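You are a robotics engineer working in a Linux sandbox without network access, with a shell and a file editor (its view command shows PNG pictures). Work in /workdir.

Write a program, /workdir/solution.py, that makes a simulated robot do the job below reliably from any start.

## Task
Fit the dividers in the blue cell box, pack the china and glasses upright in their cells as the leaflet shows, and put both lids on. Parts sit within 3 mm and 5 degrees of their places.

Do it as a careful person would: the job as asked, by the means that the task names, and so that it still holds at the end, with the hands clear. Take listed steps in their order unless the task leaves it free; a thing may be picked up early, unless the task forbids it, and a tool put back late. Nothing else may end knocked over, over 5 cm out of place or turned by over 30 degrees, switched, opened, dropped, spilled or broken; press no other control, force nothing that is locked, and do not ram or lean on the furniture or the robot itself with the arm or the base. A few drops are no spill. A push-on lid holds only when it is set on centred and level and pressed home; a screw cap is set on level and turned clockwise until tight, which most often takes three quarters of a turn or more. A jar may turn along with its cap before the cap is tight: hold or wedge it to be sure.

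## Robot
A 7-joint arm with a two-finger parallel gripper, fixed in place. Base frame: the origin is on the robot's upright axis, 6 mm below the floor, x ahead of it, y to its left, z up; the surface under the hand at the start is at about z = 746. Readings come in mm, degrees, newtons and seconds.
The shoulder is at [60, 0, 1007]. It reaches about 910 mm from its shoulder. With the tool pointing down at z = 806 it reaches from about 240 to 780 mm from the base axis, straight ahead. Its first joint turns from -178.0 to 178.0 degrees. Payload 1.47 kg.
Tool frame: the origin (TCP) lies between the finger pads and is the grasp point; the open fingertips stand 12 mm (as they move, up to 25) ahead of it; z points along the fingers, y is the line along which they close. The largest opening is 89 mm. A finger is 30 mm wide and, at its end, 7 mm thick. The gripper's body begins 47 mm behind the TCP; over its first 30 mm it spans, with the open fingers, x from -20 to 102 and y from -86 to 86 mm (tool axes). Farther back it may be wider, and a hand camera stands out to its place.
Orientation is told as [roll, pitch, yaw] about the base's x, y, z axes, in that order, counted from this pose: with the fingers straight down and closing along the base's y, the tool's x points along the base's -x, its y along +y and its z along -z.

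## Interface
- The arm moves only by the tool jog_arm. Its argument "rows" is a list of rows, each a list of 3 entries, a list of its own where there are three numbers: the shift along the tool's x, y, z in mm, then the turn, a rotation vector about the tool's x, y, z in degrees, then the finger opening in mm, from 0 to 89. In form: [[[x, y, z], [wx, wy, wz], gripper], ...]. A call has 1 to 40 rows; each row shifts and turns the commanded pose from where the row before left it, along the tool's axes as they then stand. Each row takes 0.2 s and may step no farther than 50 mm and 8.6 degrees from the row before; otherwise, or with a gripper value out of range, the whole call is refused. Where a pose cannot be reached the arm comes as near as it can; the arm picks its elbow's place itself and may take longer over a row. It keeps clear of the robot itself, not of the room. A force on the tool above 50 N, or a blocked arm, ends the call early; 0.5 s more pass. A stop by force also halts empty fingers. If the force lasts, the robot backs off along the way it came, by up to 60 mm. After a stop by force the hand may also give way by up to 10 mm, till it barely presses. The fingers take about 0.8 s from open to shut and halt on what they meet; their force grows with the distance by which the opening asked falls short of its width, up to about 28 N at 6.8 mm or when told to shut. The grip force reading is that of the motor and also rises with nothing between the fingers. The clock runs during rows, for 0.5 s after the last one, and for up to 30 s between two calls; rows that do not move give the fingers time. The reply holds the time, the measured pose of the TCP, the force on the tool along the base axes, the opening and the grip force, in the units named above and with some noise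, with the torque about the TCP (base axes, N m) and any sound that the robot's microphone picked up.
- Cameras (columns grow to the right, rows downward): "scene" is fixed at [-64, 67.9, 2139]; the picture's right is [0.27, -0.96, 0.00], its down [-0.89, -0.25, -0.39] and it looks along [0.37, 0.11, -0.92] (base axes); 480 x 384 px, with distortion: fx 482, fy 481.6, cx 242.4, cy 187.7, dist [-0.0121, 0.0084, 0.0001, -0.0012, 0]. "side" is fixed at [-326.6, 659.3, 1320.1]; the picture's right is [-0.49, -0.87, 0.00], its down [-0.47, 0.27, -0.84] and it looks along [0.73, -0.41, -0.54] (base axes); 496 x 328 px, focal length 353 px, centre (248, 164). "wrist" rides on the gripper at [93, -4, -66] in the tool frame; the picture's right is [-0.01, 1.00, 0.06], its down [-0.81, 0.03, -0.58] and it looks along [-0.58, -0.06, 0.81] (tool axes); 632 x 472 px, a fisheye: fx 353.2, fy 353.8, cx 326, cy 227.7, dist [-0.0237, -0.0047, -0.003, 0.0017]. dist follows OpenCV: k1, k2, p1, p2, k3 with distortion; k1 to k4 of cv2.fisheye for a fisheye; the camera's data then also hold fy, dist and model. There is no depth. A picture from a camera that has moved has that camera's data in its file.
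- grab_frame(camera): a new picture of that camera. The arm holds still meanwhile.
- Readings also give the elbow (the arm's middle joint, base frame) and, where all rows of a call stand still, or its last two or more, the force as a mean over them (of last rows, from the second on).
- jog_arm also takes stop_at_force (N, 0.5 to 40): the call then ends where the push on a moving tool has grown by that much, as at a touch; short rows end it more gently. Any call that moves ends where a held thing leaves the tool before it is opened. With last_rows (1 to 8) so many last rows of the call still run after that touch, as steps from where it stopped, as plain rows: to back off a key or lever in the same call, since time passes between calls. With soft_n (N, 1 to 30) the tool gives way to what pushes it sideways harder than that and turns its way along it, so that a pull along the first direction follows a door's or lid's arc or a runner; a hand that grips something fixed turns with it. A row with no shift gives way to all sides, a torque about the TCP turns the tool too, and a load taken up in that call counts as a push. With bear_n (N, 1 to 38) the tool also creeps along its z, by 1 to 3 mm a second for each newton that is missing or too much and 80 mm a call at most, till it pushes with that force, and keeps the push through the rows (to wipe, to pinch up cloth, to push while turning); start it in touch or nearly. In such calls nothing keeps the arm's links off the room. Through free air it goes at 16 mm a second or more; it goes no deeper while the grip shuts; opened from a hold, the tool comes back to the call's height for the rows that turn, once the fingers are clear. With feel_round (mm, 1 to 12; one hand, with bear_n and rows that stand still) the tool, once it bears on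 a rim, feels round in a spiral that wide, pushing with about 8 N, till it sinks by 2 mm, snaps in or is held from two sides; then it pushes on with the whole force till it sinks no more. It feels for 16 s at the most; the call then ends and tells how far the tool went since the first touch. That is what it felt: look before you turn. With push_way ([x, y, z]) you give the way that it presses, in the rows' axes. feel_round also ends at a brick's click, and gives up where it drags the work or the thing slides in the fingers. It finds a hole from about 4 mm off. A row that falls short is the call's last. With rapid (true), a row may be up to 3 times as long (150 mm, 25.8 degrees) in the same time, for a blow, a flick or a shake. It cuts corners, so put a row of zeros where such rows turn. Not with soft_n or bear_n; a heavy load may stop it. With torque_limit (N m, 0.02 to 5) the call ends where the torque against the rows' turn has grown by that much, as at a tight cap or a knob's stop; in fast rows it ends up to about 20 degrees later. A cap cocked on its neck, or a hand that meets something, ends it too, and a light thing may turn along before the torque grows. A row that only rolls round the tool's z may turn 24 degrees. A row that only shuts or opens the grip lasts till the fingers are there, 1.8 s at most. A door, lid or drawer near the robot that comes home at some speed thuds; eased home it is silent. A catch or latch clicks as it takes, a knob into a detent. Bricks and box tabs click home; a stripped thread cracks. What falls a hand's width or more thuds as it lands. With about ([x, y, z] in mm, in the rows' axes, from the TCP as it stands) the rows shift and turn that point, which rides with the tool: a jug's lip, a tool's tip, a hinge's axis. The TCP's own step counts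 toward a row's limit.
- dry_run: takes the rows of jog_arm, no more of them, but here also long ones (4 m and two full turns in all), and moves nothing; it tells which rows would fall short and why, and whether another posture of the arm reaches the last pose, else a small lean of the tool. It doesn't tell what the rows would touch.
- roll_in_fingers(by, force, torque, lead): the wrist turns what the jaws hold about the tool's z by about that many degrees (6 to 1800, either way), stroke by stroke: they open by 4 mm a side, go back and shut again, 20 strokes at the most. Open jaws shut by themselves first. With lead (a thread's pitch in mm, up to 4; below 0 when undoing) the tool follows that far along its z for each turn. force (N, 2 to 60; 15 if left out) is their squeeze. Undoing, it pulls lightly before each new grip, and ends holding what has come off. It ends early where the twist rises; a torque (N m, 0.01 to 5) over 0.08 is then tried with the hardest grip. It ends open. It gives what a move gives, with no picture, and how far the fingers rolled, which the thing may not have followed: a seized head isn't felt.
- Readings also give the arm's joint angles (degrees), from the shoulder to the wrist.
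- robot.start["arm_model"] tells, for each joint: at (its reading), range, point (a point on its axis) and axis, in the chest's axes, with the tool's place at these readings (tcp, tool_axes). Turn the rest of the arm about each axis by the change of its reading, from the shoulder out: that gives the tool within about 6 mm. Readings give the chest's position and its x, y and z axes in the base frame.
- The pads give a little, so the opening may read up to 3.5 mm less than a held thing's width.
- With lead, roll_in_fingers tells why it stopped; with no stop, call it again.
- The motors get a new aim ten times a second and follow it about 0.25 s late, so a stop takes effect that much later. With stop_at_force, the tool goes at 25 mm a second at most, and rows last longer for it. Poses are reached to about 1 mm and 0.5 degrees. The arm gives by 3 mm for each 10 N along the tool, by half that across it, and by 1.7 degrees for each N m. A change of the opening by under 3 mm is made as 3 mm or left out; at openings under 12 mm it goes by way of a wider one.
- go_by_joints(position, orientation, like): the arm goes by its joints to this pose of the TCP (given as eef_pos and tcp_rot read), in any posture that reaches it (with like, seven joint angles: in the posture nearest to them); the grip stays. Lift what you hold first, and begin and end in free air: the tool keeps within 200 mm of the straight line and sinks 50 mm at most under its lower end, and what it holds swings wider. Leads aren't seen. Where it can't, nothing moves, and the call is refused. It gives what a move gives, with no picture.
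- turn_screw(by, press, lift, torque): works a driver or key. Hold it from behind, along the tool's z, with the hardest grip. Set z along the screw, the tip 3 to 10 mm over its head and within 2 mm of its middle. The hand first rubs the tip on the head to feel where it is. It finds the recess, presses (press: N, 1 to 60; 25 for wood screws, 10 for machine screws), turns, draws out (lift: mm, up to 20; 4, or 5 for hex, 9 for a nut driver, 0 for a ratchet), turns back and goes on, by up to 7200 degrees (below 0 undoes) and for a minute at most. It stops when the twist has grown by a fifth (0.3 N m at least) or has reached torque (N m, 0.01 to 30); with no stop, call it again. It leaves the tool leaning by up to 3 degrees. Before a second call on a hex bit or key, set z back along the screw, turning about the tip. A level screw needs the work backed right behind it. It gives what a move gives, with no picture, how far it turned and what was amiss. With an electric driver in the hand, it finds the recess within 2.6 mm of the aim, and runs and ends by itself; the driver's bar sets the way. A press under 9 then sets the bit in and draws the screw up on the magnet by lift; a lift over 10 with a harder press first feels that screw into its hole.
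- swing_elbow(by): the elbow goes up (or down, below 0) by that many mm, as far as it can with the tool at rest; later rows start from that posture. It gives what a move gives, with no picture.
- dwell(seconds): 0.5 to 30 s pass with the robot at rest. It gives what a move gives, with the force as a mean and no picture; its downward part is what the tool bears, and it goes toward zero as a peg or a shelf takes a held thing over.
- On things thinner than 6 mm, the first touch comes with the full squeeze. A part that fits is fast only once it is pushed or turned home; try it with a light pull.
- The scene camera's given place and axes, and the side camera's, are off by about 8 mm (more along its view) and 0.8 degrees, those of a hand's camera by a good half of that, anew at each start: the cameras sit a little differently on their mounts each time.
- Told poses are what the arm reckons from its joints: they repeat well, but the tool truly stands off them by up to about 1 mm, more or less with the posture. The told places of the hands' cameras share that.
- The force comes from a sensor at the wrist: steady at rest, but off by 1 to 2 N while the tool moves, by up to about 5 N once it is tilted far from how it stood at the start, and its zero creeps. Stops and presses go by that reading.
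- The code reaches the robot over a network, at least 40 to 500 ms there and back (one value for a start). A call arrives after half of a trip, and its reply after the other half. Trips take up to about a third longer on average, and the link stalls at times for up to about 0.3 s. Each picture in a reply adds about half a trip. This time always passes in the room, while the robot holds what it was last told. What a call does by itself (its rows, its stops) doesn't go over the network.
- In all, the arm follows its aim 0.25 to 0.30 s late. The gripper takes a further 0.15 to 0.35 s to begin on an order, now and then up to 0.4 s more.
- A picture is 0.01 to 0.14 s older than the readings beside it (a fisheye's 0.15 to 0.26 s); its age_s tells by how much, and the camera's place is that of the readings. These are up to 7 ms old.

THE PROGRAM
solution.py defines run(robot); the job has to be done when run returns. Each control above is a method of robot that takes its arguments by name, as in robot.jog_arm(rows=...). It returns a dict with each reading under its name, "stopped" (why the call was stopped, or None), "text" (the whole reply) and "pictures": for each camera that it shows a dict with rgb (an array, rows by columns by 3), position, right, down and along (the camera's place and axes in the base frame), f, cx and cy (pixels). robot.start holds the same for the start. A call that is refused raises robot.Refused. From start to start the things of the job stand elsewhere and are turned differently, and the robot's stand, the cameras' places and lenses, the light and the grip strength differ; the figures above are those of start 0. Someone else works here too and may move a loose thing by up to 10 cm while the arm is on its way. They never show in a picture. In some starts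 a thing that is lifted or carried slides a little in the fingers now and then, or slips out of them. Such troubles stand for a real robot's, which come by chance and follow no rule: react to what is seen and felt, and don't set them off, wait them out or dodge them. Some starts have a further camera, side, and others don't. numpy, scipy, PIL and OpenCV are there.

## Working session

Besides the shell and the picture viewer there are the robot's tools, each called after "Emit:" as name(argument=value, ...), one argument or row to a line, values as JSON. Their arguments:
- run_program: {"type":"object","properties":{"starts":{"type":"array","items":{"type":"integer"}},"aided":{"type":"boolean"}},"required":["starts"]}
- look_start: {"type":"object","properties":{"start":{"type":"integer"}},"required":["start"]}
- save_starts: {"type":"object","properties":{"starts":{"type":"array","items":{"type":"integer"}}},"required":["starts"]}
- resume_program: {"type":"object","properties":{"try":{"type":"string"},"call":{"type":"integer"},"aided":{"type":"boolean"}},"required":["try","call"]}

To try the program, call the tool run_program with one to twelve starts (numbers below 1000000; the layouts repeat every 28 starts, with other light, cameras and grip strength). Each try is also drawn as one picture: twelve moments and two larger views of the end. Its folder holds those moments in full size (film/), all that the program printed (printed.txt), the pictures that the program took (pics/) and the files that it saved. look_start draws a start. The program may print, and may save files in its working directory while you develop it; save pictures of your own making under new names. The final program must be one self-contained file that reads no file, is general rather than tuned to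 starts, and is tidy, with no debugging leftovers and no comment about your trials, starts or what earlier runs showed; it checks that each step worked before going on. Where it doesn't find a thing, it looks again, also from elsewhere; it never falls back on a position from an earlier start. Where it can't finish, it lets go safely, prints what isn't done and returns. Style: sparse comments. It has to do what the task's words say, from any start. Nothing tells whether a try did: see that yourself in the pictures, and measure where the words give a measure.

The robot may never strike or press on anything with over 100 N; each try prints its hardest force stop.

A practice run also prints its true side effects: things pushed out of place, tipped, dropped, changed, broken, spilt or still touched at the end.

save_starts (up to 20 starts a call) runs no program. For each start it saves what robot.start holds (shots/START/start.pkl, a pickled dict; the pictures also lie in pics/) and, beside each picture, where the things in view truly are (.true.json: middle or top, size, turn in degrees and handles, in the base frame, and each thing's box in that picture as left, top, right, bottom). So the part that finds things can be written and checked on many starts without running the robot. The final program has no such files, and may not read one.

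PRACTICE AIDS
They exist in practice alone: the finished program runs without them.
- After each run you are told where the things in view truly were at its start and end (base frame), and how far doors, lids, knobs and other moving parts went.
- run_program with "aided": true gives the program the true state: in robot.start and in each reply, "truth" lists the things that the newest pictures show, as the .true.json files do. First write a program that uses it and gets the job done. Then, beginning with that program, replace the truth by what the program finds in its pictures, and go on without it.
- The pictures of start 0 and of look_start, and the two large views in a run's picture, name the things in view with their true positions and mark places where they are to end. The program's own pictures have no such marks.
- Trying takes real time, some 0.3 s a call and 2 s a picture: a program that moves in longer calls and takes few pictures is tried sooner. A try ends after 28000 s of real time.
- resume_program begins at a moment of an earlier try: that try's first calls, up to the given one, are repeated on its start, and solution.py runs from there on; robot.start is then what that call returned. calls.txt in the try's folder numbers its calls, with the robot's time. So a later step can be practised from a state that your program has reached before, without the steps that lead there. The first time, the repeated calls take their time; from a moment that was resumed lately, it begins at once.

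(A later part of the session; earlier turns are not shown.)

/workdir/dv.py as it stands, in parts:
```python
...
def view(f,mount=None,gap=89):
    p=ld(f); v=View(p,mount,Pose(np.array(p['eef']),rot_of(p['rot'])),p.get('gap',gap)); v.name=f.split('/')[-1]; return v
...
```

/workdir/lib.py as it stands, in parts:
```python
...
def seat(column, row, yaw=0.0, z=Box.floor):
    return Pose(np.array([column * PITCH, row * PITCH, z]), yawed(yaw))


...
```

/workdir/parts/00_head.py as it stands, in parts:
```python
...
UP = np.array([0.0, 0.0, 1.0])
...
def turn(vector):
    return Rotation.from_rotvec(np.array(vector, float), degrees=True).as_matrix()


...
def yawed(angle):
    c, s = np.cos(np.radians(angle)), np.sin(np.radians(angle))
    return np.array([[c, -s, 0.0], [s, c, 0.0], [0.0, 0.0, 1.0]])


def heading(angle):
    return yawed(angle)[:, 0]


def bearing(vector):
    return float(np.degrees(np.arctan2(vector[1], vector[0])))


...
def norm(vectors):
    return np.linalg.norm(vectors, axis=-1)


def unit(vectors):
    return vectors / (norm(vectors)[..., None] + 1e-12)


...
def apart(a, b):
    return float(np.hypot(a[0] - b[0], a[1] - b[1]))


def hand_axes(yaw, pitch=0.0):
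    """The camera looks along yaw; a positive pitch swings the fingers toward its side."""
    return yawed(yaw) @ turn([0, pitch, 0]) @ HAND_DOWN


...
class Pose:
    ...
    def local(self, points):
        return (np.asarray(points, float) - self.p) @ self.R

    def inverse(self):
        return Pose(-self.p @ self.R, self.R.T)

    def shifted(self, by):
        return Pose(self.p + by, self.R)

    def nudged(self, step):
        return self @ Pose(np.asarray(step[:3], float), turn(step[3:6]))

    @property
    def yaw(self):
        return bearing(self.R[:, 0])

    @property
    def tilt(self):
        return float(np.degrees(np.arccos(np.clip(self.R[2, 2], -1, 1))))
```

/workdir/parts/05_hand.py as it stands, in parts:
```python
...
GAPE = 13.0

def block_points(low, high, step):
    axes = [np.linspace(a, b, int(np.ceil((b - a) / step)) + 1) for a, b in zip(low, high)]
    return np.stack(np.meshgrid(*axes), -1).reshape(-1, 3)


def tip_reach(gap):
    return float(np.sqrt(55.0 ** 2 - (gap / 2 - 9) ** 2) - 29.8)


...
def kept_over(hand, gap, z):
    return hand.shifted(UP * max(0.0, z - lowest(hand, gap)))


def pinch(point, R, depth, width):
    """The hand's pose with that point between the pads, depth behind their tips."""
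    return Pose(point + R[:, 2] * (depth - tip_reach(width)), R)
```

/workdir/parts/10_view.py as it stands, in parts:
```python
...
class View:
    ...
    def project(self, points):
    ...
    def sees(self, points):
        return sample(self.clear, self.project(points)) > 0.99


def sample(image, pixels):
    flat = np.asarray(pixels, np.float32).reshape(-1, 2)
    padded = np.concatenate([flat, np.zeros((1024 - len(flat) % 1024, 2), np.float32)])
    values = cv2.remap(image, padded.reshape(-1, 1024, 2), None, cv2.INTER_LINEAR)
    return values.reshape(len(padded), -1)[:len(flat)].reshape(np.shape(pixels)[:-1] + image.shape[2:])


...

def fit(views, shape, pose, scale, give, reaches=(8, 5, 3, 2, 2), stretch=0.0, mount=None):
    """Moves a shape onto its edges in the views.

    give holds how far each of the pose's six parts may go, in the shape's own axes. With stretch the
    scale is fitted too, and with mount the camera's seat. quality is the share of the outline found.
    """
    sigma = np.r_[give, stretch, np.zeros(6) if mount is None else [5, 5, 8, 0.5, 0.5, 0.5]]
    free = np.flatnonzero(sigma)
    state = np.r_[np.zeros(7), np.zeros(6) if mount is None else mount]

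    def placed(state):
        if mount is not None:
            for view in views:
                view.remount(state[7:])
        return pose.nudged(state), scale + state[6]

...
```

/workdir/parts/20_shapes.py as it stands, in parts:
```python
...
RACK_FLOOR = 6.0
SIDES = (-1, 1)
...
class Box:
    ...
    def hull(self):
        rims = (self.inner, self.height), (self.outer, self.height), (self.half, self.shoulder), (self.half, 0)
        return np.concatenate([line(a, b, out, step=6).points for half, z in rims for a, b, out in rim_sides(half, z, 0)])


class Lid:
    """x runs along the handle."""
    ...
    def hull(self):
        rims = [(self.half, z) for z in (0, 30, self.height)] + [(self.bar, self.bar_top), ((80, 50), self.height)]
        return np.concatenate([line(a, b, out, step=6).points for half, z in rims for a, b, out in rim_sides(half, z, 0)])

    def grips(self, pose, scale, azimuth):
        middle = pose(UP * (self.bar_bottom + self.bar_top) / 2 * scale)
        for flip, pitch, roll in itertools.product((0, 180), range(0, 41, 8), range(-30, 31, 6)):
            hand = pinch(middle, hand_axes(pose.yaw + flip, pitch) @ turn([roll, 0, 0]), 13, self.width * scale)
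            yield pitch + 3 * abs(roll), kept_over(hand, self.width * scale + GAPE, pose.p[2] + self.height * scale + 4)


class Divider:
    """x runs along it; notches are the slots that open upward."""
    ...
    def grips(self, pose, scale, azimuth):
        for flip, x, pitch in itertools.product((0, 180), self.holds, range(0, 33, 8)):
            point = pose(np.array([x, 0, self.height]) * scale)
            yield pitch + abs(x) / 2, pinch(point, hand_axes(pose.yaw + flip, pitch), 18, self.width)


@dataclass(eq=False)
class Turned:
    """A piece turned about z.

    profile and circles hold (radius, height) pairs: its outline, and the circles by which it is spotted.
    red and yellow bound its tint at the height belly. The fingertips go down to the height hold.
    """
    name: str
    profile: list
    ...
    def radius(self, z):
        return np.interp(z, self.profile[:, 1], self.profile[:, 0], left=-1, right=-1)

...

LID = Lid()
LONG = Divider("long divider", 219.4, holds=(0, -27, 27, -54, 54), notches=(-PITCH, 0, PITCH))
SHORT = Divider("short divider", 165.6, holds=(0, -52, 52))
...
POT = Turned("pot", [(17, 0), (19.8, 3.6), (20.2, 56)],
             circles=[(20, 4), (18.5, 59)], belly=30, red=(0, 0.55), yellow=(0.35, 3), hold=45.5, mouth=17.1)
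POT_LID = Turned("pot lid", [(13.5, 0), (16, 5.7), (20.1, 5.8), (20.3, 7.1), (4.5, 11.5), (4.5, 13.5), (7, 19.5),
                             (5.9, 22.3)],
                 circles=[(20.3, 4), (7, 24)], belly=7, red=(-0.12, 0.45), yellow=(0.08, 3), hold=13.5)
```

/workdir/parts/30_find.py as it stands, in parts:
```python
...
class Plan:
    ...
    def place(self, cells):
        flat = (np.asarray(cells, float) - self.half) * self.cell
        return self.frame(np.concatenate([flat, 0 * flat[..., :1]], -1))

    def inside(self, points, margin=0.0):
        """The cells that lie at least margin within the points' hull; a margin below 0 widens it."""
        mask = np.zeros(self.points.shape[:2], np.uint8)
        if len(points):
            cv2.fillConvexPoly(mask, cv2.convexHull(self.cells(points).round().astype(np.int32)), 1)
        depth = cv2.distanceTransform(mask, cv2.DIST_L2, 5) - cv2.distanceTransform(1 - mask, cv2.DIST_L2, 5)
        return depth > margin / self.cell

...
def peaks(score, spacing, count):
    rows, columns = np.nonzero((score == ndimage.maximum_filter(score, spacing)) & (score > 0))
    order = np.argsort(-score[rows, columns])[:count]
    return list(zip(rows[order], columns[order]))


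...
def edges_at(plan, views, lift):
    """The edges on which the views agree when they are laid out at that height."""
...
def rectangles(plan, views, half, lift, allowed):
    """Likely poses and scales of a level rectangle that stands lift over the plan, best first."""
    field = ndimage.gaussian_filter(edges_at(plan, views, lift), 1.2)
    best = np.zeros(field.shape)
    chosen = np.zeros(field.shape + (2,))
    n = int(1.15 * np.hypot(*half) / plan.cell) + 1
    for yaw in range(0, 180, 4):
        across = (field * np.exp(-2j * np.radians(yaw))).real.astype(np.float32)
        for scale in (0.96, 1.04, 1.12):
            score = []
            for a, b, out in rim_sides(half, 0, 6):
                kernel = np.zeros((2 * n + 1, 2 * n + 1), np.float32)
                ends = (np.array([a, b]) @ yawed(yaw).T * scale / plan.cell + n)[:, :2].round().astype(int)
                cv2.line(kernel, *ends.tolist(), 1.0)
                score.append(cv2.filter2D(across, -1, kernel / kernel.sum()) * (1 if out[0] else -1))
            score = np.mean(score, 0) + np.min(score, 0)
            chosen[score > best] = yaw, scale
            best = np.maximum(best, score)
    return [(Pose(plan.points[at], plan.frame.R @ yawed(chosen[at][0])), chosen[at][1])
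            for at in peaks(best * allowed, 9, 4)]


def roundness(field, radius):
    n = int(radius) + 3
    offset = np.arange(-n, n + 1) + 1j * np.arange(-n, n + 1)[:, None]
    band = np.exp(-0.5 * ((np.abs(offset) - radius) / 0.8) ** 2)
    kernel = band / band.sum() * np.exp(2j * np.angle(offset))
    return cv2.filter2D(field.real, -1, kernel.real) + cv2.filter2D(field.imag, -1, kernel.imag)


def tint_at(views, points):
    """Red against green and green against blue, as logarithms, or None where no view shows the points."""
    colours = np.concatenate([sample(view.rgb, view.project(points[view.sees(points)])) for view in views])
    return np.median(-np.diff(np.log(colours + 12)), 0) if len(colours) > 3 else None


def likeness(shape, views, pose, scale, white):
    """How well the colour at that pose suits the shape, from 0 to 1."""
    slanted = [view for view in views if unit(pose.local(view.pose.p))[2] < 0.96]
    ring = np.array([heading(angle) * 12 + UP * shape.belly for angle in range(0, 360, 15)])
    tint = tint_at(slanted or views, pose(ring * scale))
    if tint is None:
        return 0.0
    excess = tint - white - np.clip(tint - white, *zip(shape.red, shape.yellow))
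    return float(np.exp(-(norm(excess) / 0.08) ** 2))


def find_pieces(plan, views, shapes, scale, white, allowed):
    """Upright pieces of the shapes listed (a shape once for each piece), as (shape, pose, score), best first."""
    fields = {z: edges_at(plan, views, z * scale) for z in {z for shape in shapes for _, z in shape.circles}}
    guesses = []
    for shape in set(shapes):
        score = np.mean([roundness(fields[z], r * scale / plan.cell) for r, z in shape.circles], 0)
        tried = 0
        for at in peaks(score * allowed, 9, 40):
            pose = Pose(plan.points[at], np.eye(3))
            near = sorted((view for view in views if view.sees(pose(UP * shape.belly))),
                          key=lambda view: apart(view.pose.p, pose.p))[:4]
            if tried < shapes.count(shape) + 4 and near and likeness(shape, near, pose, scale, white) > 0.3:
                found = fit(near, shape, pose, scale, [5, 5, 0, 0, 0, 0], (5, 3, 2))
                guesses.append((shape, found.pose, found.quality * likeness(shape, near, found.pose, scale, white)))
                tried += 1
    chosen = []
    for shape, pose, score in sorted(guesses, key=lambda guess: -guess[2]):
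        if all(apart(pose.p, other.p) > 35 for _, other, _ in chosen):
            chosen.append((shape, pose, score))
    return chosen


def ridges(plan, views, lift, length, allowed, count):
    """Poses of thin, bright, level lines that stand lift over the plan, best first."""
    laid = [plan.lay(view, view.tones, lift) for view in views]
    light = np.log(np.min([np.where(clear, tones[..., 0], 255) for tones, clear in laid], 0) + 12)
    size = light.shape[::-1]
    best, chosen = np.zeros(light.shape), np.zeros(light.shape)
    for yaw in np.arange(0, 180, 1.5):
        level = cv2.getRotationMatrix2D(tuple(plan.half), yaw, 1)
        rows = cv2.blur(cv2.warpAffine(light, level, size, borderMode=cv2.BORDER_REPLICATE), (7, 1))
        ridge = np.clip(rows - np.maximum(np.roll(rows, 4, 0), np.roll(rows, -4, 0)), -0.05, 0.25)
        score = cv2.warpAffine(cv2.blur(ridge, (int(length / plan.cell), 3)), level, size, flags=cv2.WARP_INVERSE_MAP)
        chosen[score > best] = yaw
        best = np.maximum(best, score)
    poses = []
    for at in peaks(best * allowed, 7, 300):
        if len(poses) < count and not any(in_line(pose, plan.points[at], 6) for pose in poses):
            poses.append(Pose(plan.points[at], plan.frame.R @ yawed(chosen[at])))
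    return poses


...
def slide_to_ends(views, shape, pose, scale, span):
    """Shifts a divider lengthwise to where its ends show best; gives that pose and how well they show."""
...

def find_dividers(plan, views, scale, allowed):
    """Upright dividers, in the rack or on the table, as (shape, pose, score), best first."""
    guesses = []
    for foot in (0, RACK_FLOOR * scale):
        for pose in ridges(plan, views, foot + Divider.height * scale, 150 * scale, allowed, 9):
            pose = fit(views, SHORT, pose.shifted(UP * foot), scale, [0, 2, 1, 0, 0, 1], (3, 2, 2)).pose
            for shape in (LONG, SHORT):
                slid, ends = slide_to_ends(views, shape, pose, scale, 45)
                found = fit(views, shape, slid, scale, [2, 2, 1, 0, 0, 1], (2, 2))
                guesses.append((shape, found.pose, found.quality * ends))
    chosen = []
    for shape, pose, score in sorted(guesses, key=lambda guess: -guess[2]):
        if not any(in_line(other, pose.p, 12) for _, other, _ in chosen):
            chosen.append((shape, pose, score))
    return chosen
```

```bash
cd /workdir && grep -ho "\['.*'\]" runs/012_*/moves.txt | cut -c1-160 | sed 's/[0-9.]\+/N/g' | sort | uniq -c | sort -rn | head; python3 - <<'E'
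def sub(p,*pairs):
    s=open(p).read()
    for a,b in zip(pairs[::2],pairs[1::2]):
        assert s.count(a)==1,(p,a,s.count(a))
        s=s.replace(a,b)
    open(p,'w').write(s)
def cut(p,a,b,new):
    s=open(p).read(); i=s.index(a); j=s.index(b,i) if b else len(s)
    open(p,'w').write(s[:i]+new+s[j:])
open('ed.py','w').write('''
def sub(p,*pairs):
    s=open(p).read()
    for a,b in zip(pairs[::2],pairs[1::2]):
        assert s.count(a)==1,(p,a,s.count(a))
        s=s.replace(a,b)
    open(p,'w').write(s)
def cut(p,a,b,new):
    s=open(p).read(); i=s.index(a); j=s.index(b,i) if b else len(s)
    open(p,'w').write(s[:i]+new+s[j:])
''')
sub('parts/00_head.py','''    @property
    def yaw(self):''','''    def nudged_about(self, frame, step):
        return frame.nudged(step) @ frame.inverse() @ self

    @property
    def yaw(self):''')
sub('parts/10_view.py','stretch=0.0, mount=None):','stretch=0.0, mount=None, about=None):',
'''    give holds how far each of the pose's six parts may go, in the shape's own axes. With stretch the
    scale is fitted too, and with mount the camera's seat. quality is the share of the outline found.
''','''    give holds how far each of the pose's six parts may go, in its own axes or in the frame about. With
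    stretch the scale is fitted too, and with mount the camera's seat. quality is the share of the outline found.
''',
'return pose.nudged(state), scale + state[6]','return pose.nudged_about(about or pose, state), scale + state[6]')

p='parts/20_shapes.py'
sub(p,'''            yield pitch + 3 * abs(roll), kept_over(hand, self.width * scale + GAPE, pose.p[2] + self.height * scale + 4)''',
'''            hand = kept_over(hand, self.width * scale + GAPE, pose.p[2] + self.height * scale + 4)
            yield Grip(pitch + 3 * abs(roll), hand, self.width * scale)''',
'''            yield pitch + abs(x) / 2, pinch(point, hand_axes(pose.yaw + flip, pitch), 18, self.width)''',
'''            hand = pinch(point, pose.R @ hand_axes(flip, pitch), 18, self.width)
            yield Grip(pitch + abs(x) / 2, hand, self.width * scale)''')
cut(p,'''    def grips(self, pose, scale, azimuth):
        depth, width''','LID = Lid()','''    def lying(self, slope=0.0):
        """Its pose on its side, with the top toward x and the middle over the origin."""
        R = turn([0, 90 + slope, 0])
        return Pose(np.array([-self.height / 2, 0, -(hull_of(self) @ R[2]).min()]), R)

    def grips(self, pose, scale, azimuth):
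        return self._upright_grips(pose, scale, azimuth) if pose.tilt < 45 else self._lying_grips(pose, scale)

    def _upright_grips(self, pose, scale, azimuth):
        depth, width = (self.height - self.hold) * scale, self.width * scale
        for twist, pitch in itertools.product(range(45, 316, 15), range(0, 57, 8)):
            if pitch == 0 or abs(twist - 180) <= 45:
                hand = pinch(pose(UP * self.height * scale), hand_axes(azimuth + twist, pitch), depth, width)
                yield Grip(pitch + abs(twist - 180) / 40, kept_over(hand, width, pose.p[2] + 11.5 * scale), width)

    def _lying_grips(self, pose, scale):
        """The more the fingers lean toward the foot, the better it can be stood up."""
        table = pose(hull_of(self) * scale)[:, 2].min()
        heights = (self.height - 14, self.belly, self.height - 6)
        for z, side, pitch in itertools.product(heights, SIDES, range(-16, 57, 8)):
            point, width = pose(UP * z * scale), 2 * scale * self.radius(np.linspace(z - 15, z + 15, 31)).max()
            hand = pinch(point, hand_axes(bearing(side * pose.R[:, 2]), side * pitch), 14, width)
            hand = kept_over(hand, width, table + 3)
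            x, _, depth = hand.local(point) - UP * tip_reach(width)
            if abs(x) < 9 and depth < -4:
                yield Grip(3 * abs(pitch - 48) + abs(z - heights[0]), hand, width)


@functools.lru_cache(maxsize=None)
def hull_of(shape):
    return shape.hull()


''')
s=open(p).read().rstrip('\n')
s+='''
POT_LID_SEAT = 49.5
LIDDED_POT = replace(POT, profile=np.r_[POT.profile, POT_LID.profile[3:] + [0, POT_LID_SEAT]], mouth=0)


class Above:
    """The part of a shape's outline that lies over a height."""

    def __init__(self, shape, z):
        self.shape, self.z = shape, z

    def edges(self, eye):
        edges = self.shape.edges(eye)
        return edges[edges.points[:, 2] > self.z]


'''
open(p,'w').write(s)
sub('parts/05_hand.py','''def block_points(''','''@dataclass
class Grip:
    cost: float
    hand: Pose
    width: float


def block_points(''')

p='parts/30_find.py'
sub(p,'''    """Likely poses and scales of a level rectangle''','''    """Likely poses of a level rectangle''',
'''    best = np.zeros(field.shape)
    chosen = np.zeros(field.shape + (2,))
''','''    best, chosen = np.zeros(field.shape), np.zeros(field.shape)
''','chosen[score > best] = yaw, scale','chosen[score > best] = yaw',
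'''    return [(Pose(plan.points[at], plan.frame.R @ yawed(chosen[at][0])), chosen[at][1])
            for at in peaks(best * allowed, 9, 4)]''','''    return [plan.pose(at, chosen[at]) for at in peaks(best * allowed, 9, 4)]''',
'''    def inside(self''','''    def pose(self, cell, yaw):
        return Pose(self.points[cell], self.frame.R @ yawed(yaw))

    def inside(self''',
'poses.append(Pose(plan.points[at], plan.frame.R @ yawed(chosen[at])))','poses.append(plan.pose(at, chosen[at]))',
'''            pose = fit(views, SHORT, pose.shifted(UP * foot), scale, [0, 2, 1, 0, 0, 1], (3, 2, 2)).pose
''','''            pose = best_of(fit(views, SHORT, pose.nudged([0, y, foot, 0, 0, 0]), scale, [0, 2, 0.5, 0, 0, 1], (3, 2, 2))
                           for y in (-3, 0, 3)).pose
''')
cut(p,'def tint_at(','def ridges(','''def tint_at(views, points):
    """Red against green and green against blue, as logarithms, or None where no view shows the points' colour."""
    colours = np.concatenate([sample(view.rgb, view.project(points[view.sees(points)])) for view in views])
    colours = colours[colours.max(1, initial=0) < 248]
    return np.median(-np.diff(np.log(colours + 12)), 0) if len(colours) > 5 else None


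def likeness(shape, views, pose, scale, white):
    """How well the colour at that pose suits the shape, from 0.65 to 1."""
    slanted = [view for view in views if unit(pose.local(view.pose.p))[2] < 0.96]
    ring = np.array([heading(angle) * 12 + UP * shape.belly for angle in range(0, 360, 15)])
    tint = tint_at(slanted or views, pose(ring * scale))
    if tint is None:
        return 0.8
    excess = tint - white - np.clip(tint - white, *zip(shape.red, shape.yellow))
    return 0.65 + 0.35 * float(np.exp(-(norm(excess) / 0.1) ** 2))


def nearest(views, point, count):
    return sorted(views, key=lambda view: (not view.sees(point), apart(view.pose.p, point)))[:count]


def standing_pieces(plan, views, shapes, scale, white, allowed):
    """Guesses (score, shape, pose) at upright pieces of the shapes listed, a shape once for each piece."""
    fields = {z: edges_at(plan, views, z * scale) for z in {z for shape in shapes for _, z in shape.circles}}
    for shape in set(shapes):
        score = np.mean([roundness(fields[z], r * scale / plan.cell) for r, z in shape.circles], 0)
        places = []
        for at in peaks(score * allowed, 9, 40):
            pose = plan.pose(at, 0)
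            near = nearest(views, pose(UP * shape.belly), 4)
            places.append((score[at] * likeness(shape, near, pose, scale, white) ** 2, pose, near))
        for _, pose, near in sorted(places, key=lambda place: -place[0])[:shapes.count(shape) + 4]:
            found = fit(near, shape, pose, scale, [5, 5, 0, 0, 0, 0], (5, 3, 2))
            yield found.quality * likeness(shape, near, found.pose, scale, white), shape, found.pose


def lying_pieces(plan, views, shapes, scale, white, allowed):
    """The same for pieces on their sides."""
    field = ndimage.gaussian_filter(edges_at(plan, views, 19 * scale), 0.8)
    n = int(50 / plan.cell)
    for shape in set(shapes) - {POT_LID}:
        outline = shape.edges(shape.lying().local(UP * 1000))
        best, chosen = np.zeros(field.shape), np.zeros(field.shape)
        for yaw in range(0, 360, 8):
            points = (shape.lying()(outline.points) @ yawed(yaw).T * scale / plan.cell + n).round().astype(int)
            along = outline.along @ (yawed(yaw) @ shape.lying().R).T
            kernel = np.zeros((2 * n + 1, 2 * n + 1), complex)
            np.add.at(kernel, (points[:, 1], points[:, 0]), -(along[:, 0] + 1j * along[:, 1]) ** 2)
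            score = cv2.filter2D(field.real, -1, kernel.real) + cv2.filter2D(field.imag, -1, kernel.imag)
            chosen[score > best] = yaw
            best = np.maximum(best, score)
        for at, flip, slope in itertools.product(peaks(best * allowed, 7, 4), (0, 180), (0, 7)):
            frame, rest = plan.pose(at, chosen[at] + flip), shape.lying(slope)
            near = nearest(views, frame.p, 3)
            found = fit(near, shape, frame @ Pose(rest.p * scale, rest.R), scale, [6, 4, 1, 0, 3, 8], about=frame)
            yield found.quality * likeness(shape, near, found.pose, scale, white), shape, found.pose


''')
cut(p,'def find_dividers(',None,'''def standing_dividers(plan, views, scale, allowed):
    """Guesses (score, shape, pose) at upright dividers, in the rack or on the table."""
    for foot in (0, RACK_FLOOR * scale):
        for pose in ridges(plan, views, foot + Divider.height * scale, 150 * scale, allowed, 9):
            pose = best_of(fit(views, SHORT, pose.nudged([0, y, foot, 0, 0, 0]), scale, [0, 2, 0.5, 0, 0, 1], (3, 2, 2))
                           for y in (-3, 0, 3)).pose
            for shape in (LONG, SHORT):
                slid, ends = slide_to_ends(views, shape, pose, scale, 45)
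                found = fit(views, shape, slid, scale, [2, 2, 1, 0, 0, 1], (2, 2))
                yield np.sqrt(found.quality * ends), shape, found.pose


''')
sub('parts/10_view.py','''def fit(views''','''def best_of(fits):
    return max(fits, key=lambda found: found.quality)


def fit(views''')
E
```

```text
      3 ['out of reach, approached as far as the arm can: row N (row N: the arm is stretched; short by N mm and N degrees)']
```

```bash
cd /workdir && ls && wc -l parts/*.py && cat parts/00*.py parts/05*.py parts/10*.py
```

```text
build.sh
dbg_run.py
dbg_snap.py
dbg_tail.py
dv.py
ed.py
extra.json
ld.py
lib.py
mk.sh
mont.py
mv.sh
parts
pics
refine.py
runs
sh2.py
shots
show.py
solution.py
src
start0
t1.py
t10.py
t11.py
t12.py
t13.py
t14.py
t15.py
t16.py
t17.py
t18.py
t19.py
t2.py
t20.py
t21.py
t22.py
t23.py
t24.py
t3.py
t4.py
t5.py
t6.py
t7.py
t8.py
t9.py
tr.py
v
zm.py
  103 parts/00_head.py
   57 parts/05_hand.py
  187 parts/10_view.py
  265 parts/20_shapes.py
  254 parts/30_find.py
  139 parts/50_arm.py
  225 parts/60_job.py
  193 parts/70_pack.py
 1423 total
"""Packs the china box: dividers, glasses, egg cups, cruets, pot lid, box lid."""
import copy
import functools
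import itertools
from dataclasses import dataclass, replace

import cv2
import numpy as np
from scipy import ndimage
from scipy.spatial.transform import Rotation

UP = np.array([0.0, 0.0, 1.0])
HAND_DOWN = np.diag([-1.0, 1.0, -1.0])
ROUGH_TABLE = 742.0


# ---------------------------------------------------------------- geometry

def turn(vector):
    return Rotation.from_rotvec(np.array(vector, float), degrees=True).as_matrix()


def turn_of(matrix):
    return Rotation.from_matrix(matrix).as_rotvec(degrees=True)


def yawed(angle):
    c, s = np.cos(np.radians(angle)), np.sin(np.radians(angle))
    return np.array([[c, -s, 0.0], [s, c, 0.0], [0.0, 0.0, 1.0]])


def heading(angle):
    return yawed(angle)[:, 0]


def bearing(vector):
    return float(np.degrees(np.arctan2(vector[1], vector[0])))


def wrap(angle, period=360.0):
    return (angle + period / 2) % period - period / 2


def norm(vectors):
    return np.linalg.norm(vectors, axis=-1)


def unit(vectors):
    return vectors / (norm(vectors)[..., None] + 1e-12)


def at_height(point, z):
    return np.array([point[0], point[1], z], float)


def apart(a, b):
    return float(np.hypot(a[0] - b[0], a[1] - b[1]))


def hand_axes(yaw, pitch=0.0):
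    """The camera looks along yaw; a positive pitch swings the fingers toward its side."""
    return yawed(yaw) @ turn([0, pitch, 0]) @ HAND_DOWN


def hand_yaw(pose):
    return bearing(pose.R[:, 1]) - 90


@dataclass
class Pose:
    p: np.ndarray
    R: np.ndarray

    def __call__(self, points):
        return np.asarray(points, float) @ self.R.T + self.p

    def __matmul__(self, other):
        return Pose(self(other.p), self.R @ other.R)

    def local(self, points):
        return (np.asarray(points, float) - self.p) @ self.R

    def inverse(self):
        return Pose(-self.p @ self.R, self.R.T)

    def shifted(self, by):
        return Pose(self.p + by, self.R)

    def nudged(self, step):
        return self @ Pose(np.asarray(step[:3], float), turn(step[3:6]))

    def nudged_about(self, frame, step):
        return frame.nudged(step) @ frame.inverse() @ self

    @property
    def yaw(self):
        return bearing(self.R[:, 0])

    @property
    def tilt(self):
        return float(np.degrees(np.arccos(np.clip(self.R[2, 2], -1, 1))))


# ---------------------------------------------------------------- the hand

GAPE = 13.0


@dataclass
class Grip:
    cost: float
    hand: Pose
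    width: float


def block_points(low, high, step):
    axes = [np.linspace(a, b, int(np.ceil((b - a) / step)) + 1) for a, b in zip(low, high)]
    return np.stack(np.meshgrid(*axes), -1).reshape(-1, 3)


def tip_reach(gap):
    return float(np.sqrt(55.0 ** 2 - (gap / 2 - 9) ** 2) - 29.8)


def finger_blocks(gap):
    """The fingers as boxes in the tool frame: tip, shank and linkage on either side."""
    tip, inner = tip_reach(gap), gap / 2
    blocks = []
    for half_width, near, far, back, front in ((15, inner, inner + 7.2, tip - 17, tip),
                                               (15, inner, inner + 10, tip - 40, tip - 17),
                                               (19, inner, inner + 20, tip - 54, tip - 40),
                                               (19, inner, inner * 0.7 + 55, -90, tip - 54)):
        blocks.append((np.array([-half_width, near, back]), np.array([half_width, far, front])))
        blocks.append((np.array([-half_width, -far, back]), np.array([half_width, -near, front])))
    return blocks


def hand_blocks(gap):
    return finger_blocks(gap) + [(np.array([-25, -50, -77]), np.array([108, 50, -45])),
                                 (np.array([-50, -55, -220]), np.array([120, 55, -77]))]


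def distance_to(blocks, points):
    low, high = np.array(blocks).transpose(1, 0, 2)[:, :, None]
    return float(np.min(norm(points - np.clip(points, low, high)), initial=99.0))


def lowest(hand, gap):
    return min(hand(np.where(hand.R[2] > 0, low, high))[2] for low, high in hand_blocks(gap))


def kept_over(hand, gap, z):
    return hand.shifted(UP * max(0.0, z - lowest(hand, gap)))


def pinch(point, R, depth, width):
    """The hand's pose with that point between the pads, depth behind their tips."""
    return Pose(point + R[:, 2] * (depth - tip_reach(width)), R)


# ---------------------------------------------------------------- pictures

class View:
    """A picture with its camera. mount is the shared correction of the told camera pose."""

    def __init__(self, picture, mount=None, hand=None, gap=89.0):
        self.rgb = np.ascontiguousarray(picture["rgb"]).astype(np.float32)
        axes = np.array([picture[k] for k in ("right", "down", "along")], float).T
        self.told = Pose(np.array(picture["position"], float), turn(turn_of(axes)))
        self.focal = np.array([picture["f"], picture.get("fy", picture["f"])], float)
        self.centre = np.array([picture["cx"], picture["cy"]], float)
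        self.fisheye = picture.get("model") == "fisheye"
        self.dist = np.array(picture.get("dist", np.zeros(5)), float)
        self.hand, self.gap = hand, gap
        self.remount(np.zeros(6) if mount is None else mount)
        red, green, blue = np.moveaxis(cv2.GaussianBlur(self.rgb, (0, 0), 0.7), -1, 0)
        self.tones = np.dstack([(red + green + blue) / 3, 1.5 * (red - green),
                                1.2 * ((red + green) / 2 - blue)])
        self.clear = np.zeros(self.rgb.shape[:2], np.float32)
        if hand is not None:
            self.mask_gripper()

    def remount(self, mount):
        self.pose = self.told.nudged(mount)

    def mask_gripper(self):
        self.clear[2:-2, 2:-2] = 1
        black = (cv2.blur(self.rgb.max(axis=2), (3, 3)) < 9).astype(np.uint8)
        _, labels = cv2.connectedComponents(black)
        corners = [k for k in labels[[0, 0, -1, -1], [0, -1, 0, -1]] if k]
        self.clear[cv2.dilate(np.isin(labels, corners).astype(np.uint8), np.ones((13, 13))) > 0] = 0
        for low, high in finger_blocks(self.gap) + [(np.array([-40, -60, -90]), np.array([30, 60, -45]))]:
            self.hide(self.hand(block_points(low - 1.5, high + 1.5, 12)))

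    def hide(self, points):
        hull = cv2.convexHull(self.project(points).round().astype(np.int32))
        cv2.fillConvexPoly(self.clear, hull, 0.0)

    def without(self, clouds):
        view = copy.copy(self)
        view.clear = self.clear.copy()
        for cloud in clouds:
            view.hide(cloud)
        return view

    def project(self, points):
        x, y, z = np.moveaxis(self.pose.local(points), -1, 0)
        k = self.dist
        if self.fisheye:
            r = np.hypot(x, y) + 1e-9
            t = np.arctan2(r, z)
            t2 = t * t
            gain = t * (1 + t2 * (k[0] + t2 * (k[1] + t2 * (k[2] + t2 * k[3])))) / r
        else:
            z = np.maximum(z, 1.0)
            r2 = np.minimum((x * x + y * y) / (z * z), 2.0)
            gain = (1 + r2 * (k[0] + r2 * k[1])) / z
        return np.stack([x * gain, y * gain], -1) * self.focal + self.centre

    def sees(self, points):
        return sample(self.clear, self.project(points)) > 0.99


def sample(image, pixels):
    flat = np.asarray(pixels, np.float32).reshape(-1, 2)
    padded = np.concatenate([flat, np.zeros((1024 - len(flat) % 1024, 2), np.float32)])
    values = cv2.remap(image, padded.reshape(-1, 1024, 2), None, cv2.INTER_LINEAR)
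    return values.reshape(len(padded), -1)[:len(flat)].reshape(np.shape(pixels)[:-1] + image.shape[2:])


# ---------------------------------------------------------------- fitting outlines

STEP, FALLING, RISING, DARK_LINE = range(4)


@dataclass
class Edges:
    """Points on an outline, with the way along it, the way across it and the look expected."""
    points: np.ndarray
    along: np.ndarray
    across: np.ndarray
    look: np.ndarray

    def __getitem__(self, keep):
        return Edges(self.points[keep], self.along[keep], self.across[keep], self.look[keep])

    def __len__(self):
        return len(self.points)


def join(edges):
    return Edges(*[np.concatenate([getattr(e, name) for e in edges])
                   for name in ("points", "along", "across", "look")])


def line(a, b, across, look=STEP, step=4.0):
    a, b = np.array(a, float), np.array(b, float)
    n = max(2, int(norm(b - a) / step) + 1)
    return Edges(np.linspace(a, b, n), np.tile(unit(b - a), (n, 1)),
                 np.tile(np.array(across, float), (n, 1)), np.full(n, look))


def trace(view, edges, pose, scale, reach):
    """Looks across each model point for its edge: pixels, normals, strengths, and which are in view."""
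    points = pose(edges.points * scale)
    pixels = view.project(points)
    along = unit(view.project(points + edges.along @ pose.R.T) - pixels)
    normals = along[:, ::-1] * [1, -1]
    side = np.sum((view.project(points + edges.across @ pose.R.T) - pixels) * normals, -1)
    normals *= np.where(side < 0, -1, 1)[:, None]
    offsets = np.arange(-reach - 4, reach + 4.1, 0.5)
    grid = pixels[:, None] + offsets[:, None] * normals[:, None]
    profile = sum(sample(view.tones, grid + k * along[:, None]) for k in (-1.5, 0, 1.5)) / 3
    slope = profile[:, 10:-6] - profile[:, 6:-10]
    grey = profile[..., 0]
    valley = np.minimum(grey[:, 16:], grey[:, :-16]) - (grey[:, 6:-10] + grey[:, 8:-8] + grey[:, 10:-6]) / 3
    size = norm(slope)
    response = np.choose(edges.look[:, None], [size, size * (slope[..., 0] < 0), size * (slope[..., 0] > 0),
                                               np.maximum(valley, 0)])
    clear = sample(view.clear, grid[:, 8:-8]) > 0.99
    response = response * clear / (grey.mean(1, keepdims=True) + 25)
    offsets = offsets[8:-8]
    peaks = np.zeros_like(response)
    inner = response[:, 1:-1]
    peaks[:, 1:-1] = inner * ((inner >= response[:, 2:]) & (inner >= response[:, :-2])
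                              & clear[:, 2:] & clear[:, :-2])
    best = np.argmax(np.sqrt(peaks) * np.exp(-0.5 * (offsets / reach) ** 2), 1).clip(1, len(offsets) - 2)
    rows = np.arange(len(best))
    before, top, after = (response[rows, best + k] for k in (-1, 0, 1))
    shift = offsets[best] + np.clip(0.25 * (after - before) / (2 * top - before - after + 1e-9), -0.25, 0.25)
    strength = np.clip((peaks[rows, best] - 0.015) / 0.06, 0, 1)
    visible = clear[:, len(offsets) // 2]
    return pixels + shift[:, None] * normals, normals, strength * visible, visible


@dataclass
class Fit:
    pose: Pose
    scale: float
    mount: np.ndarray
    quality: float
    seen: float


def best_of(fits):
    return max(fits, key=lambda found: found.quality)


def fit(views, shape, pose, scale, give, reaches=(8, 5, 3, 2, 2), stretch=0.0, mount=None, about=None):
    """Moves a shape onto its edges in the views.

    give holds how far each of the pose's six parts may go, in its own axes or in the frame about. With
    stretch the scale is fitted too, and with mount the camera's seat. quality is the share of the outline found.
    """
    sigma = np.r_[give, stretch, np.zeros(6) if mount is None else [5, 5, 8, 0.5, 0.5, 0.5]]
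    free = np.flatnonzero(sigma)
    state = np.r_[np.zeros(7), np.zeros(6) if mount is None else mount]

    def placed(state):
        if mount is not None:
            for view in views:
                view.remount(state[7:])
        return pose.nudged_about(about or pose, state), scale + state[6]

    def misses(state):
        at, size = placed(state)
        return np.concatenate([np.sum((view.project(at(edges.points * size)) - pixels) * normals, -1)
                               for view, edges, (pixels, normals, _, _) in zip(views, outlines, traces)])

    for reach in reaches:
        at, size = placed(state)
        outlines = [shape.edges(at.local(view.pose.p) / size) for view in views]
        traces = [trace(view, edges, at, size, reach) for view, edges in zip(views, outlines)]
        strength = np.concatenate([t[2] for t in traces])
        miss = misses(state)
        slopes = np.array([(misses(state + 1e-3 * sigma * np.eye(13)[k]) - miss) * 1e3 for k in free]).T
        step = np.zeros(len(free))
        for width in np.array([0.6, 0.45, 0.35, 0.3, 0.25]) * reach:
            weighted = slopes.T * (strength / (1 + ((miss + slopes @ step) / width) ** 2) ** 2)
            step = -np.linalg.solve(weighted @ slopes + 2 * np.eye(len(free)),
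                                    weighted @ miss + 2 * state[free] / sigma[free])
        state[free] += step * sigma[free]
    visible = np.concatenate([t[3] for t in traces])
    found = np.sum(strength * np.exp(-0.5 * misses(state) ** 2))
    return Fit(*placed(state), state[7:], float(found / max(visible.sum(), 20)), float(visible.mean()))
```

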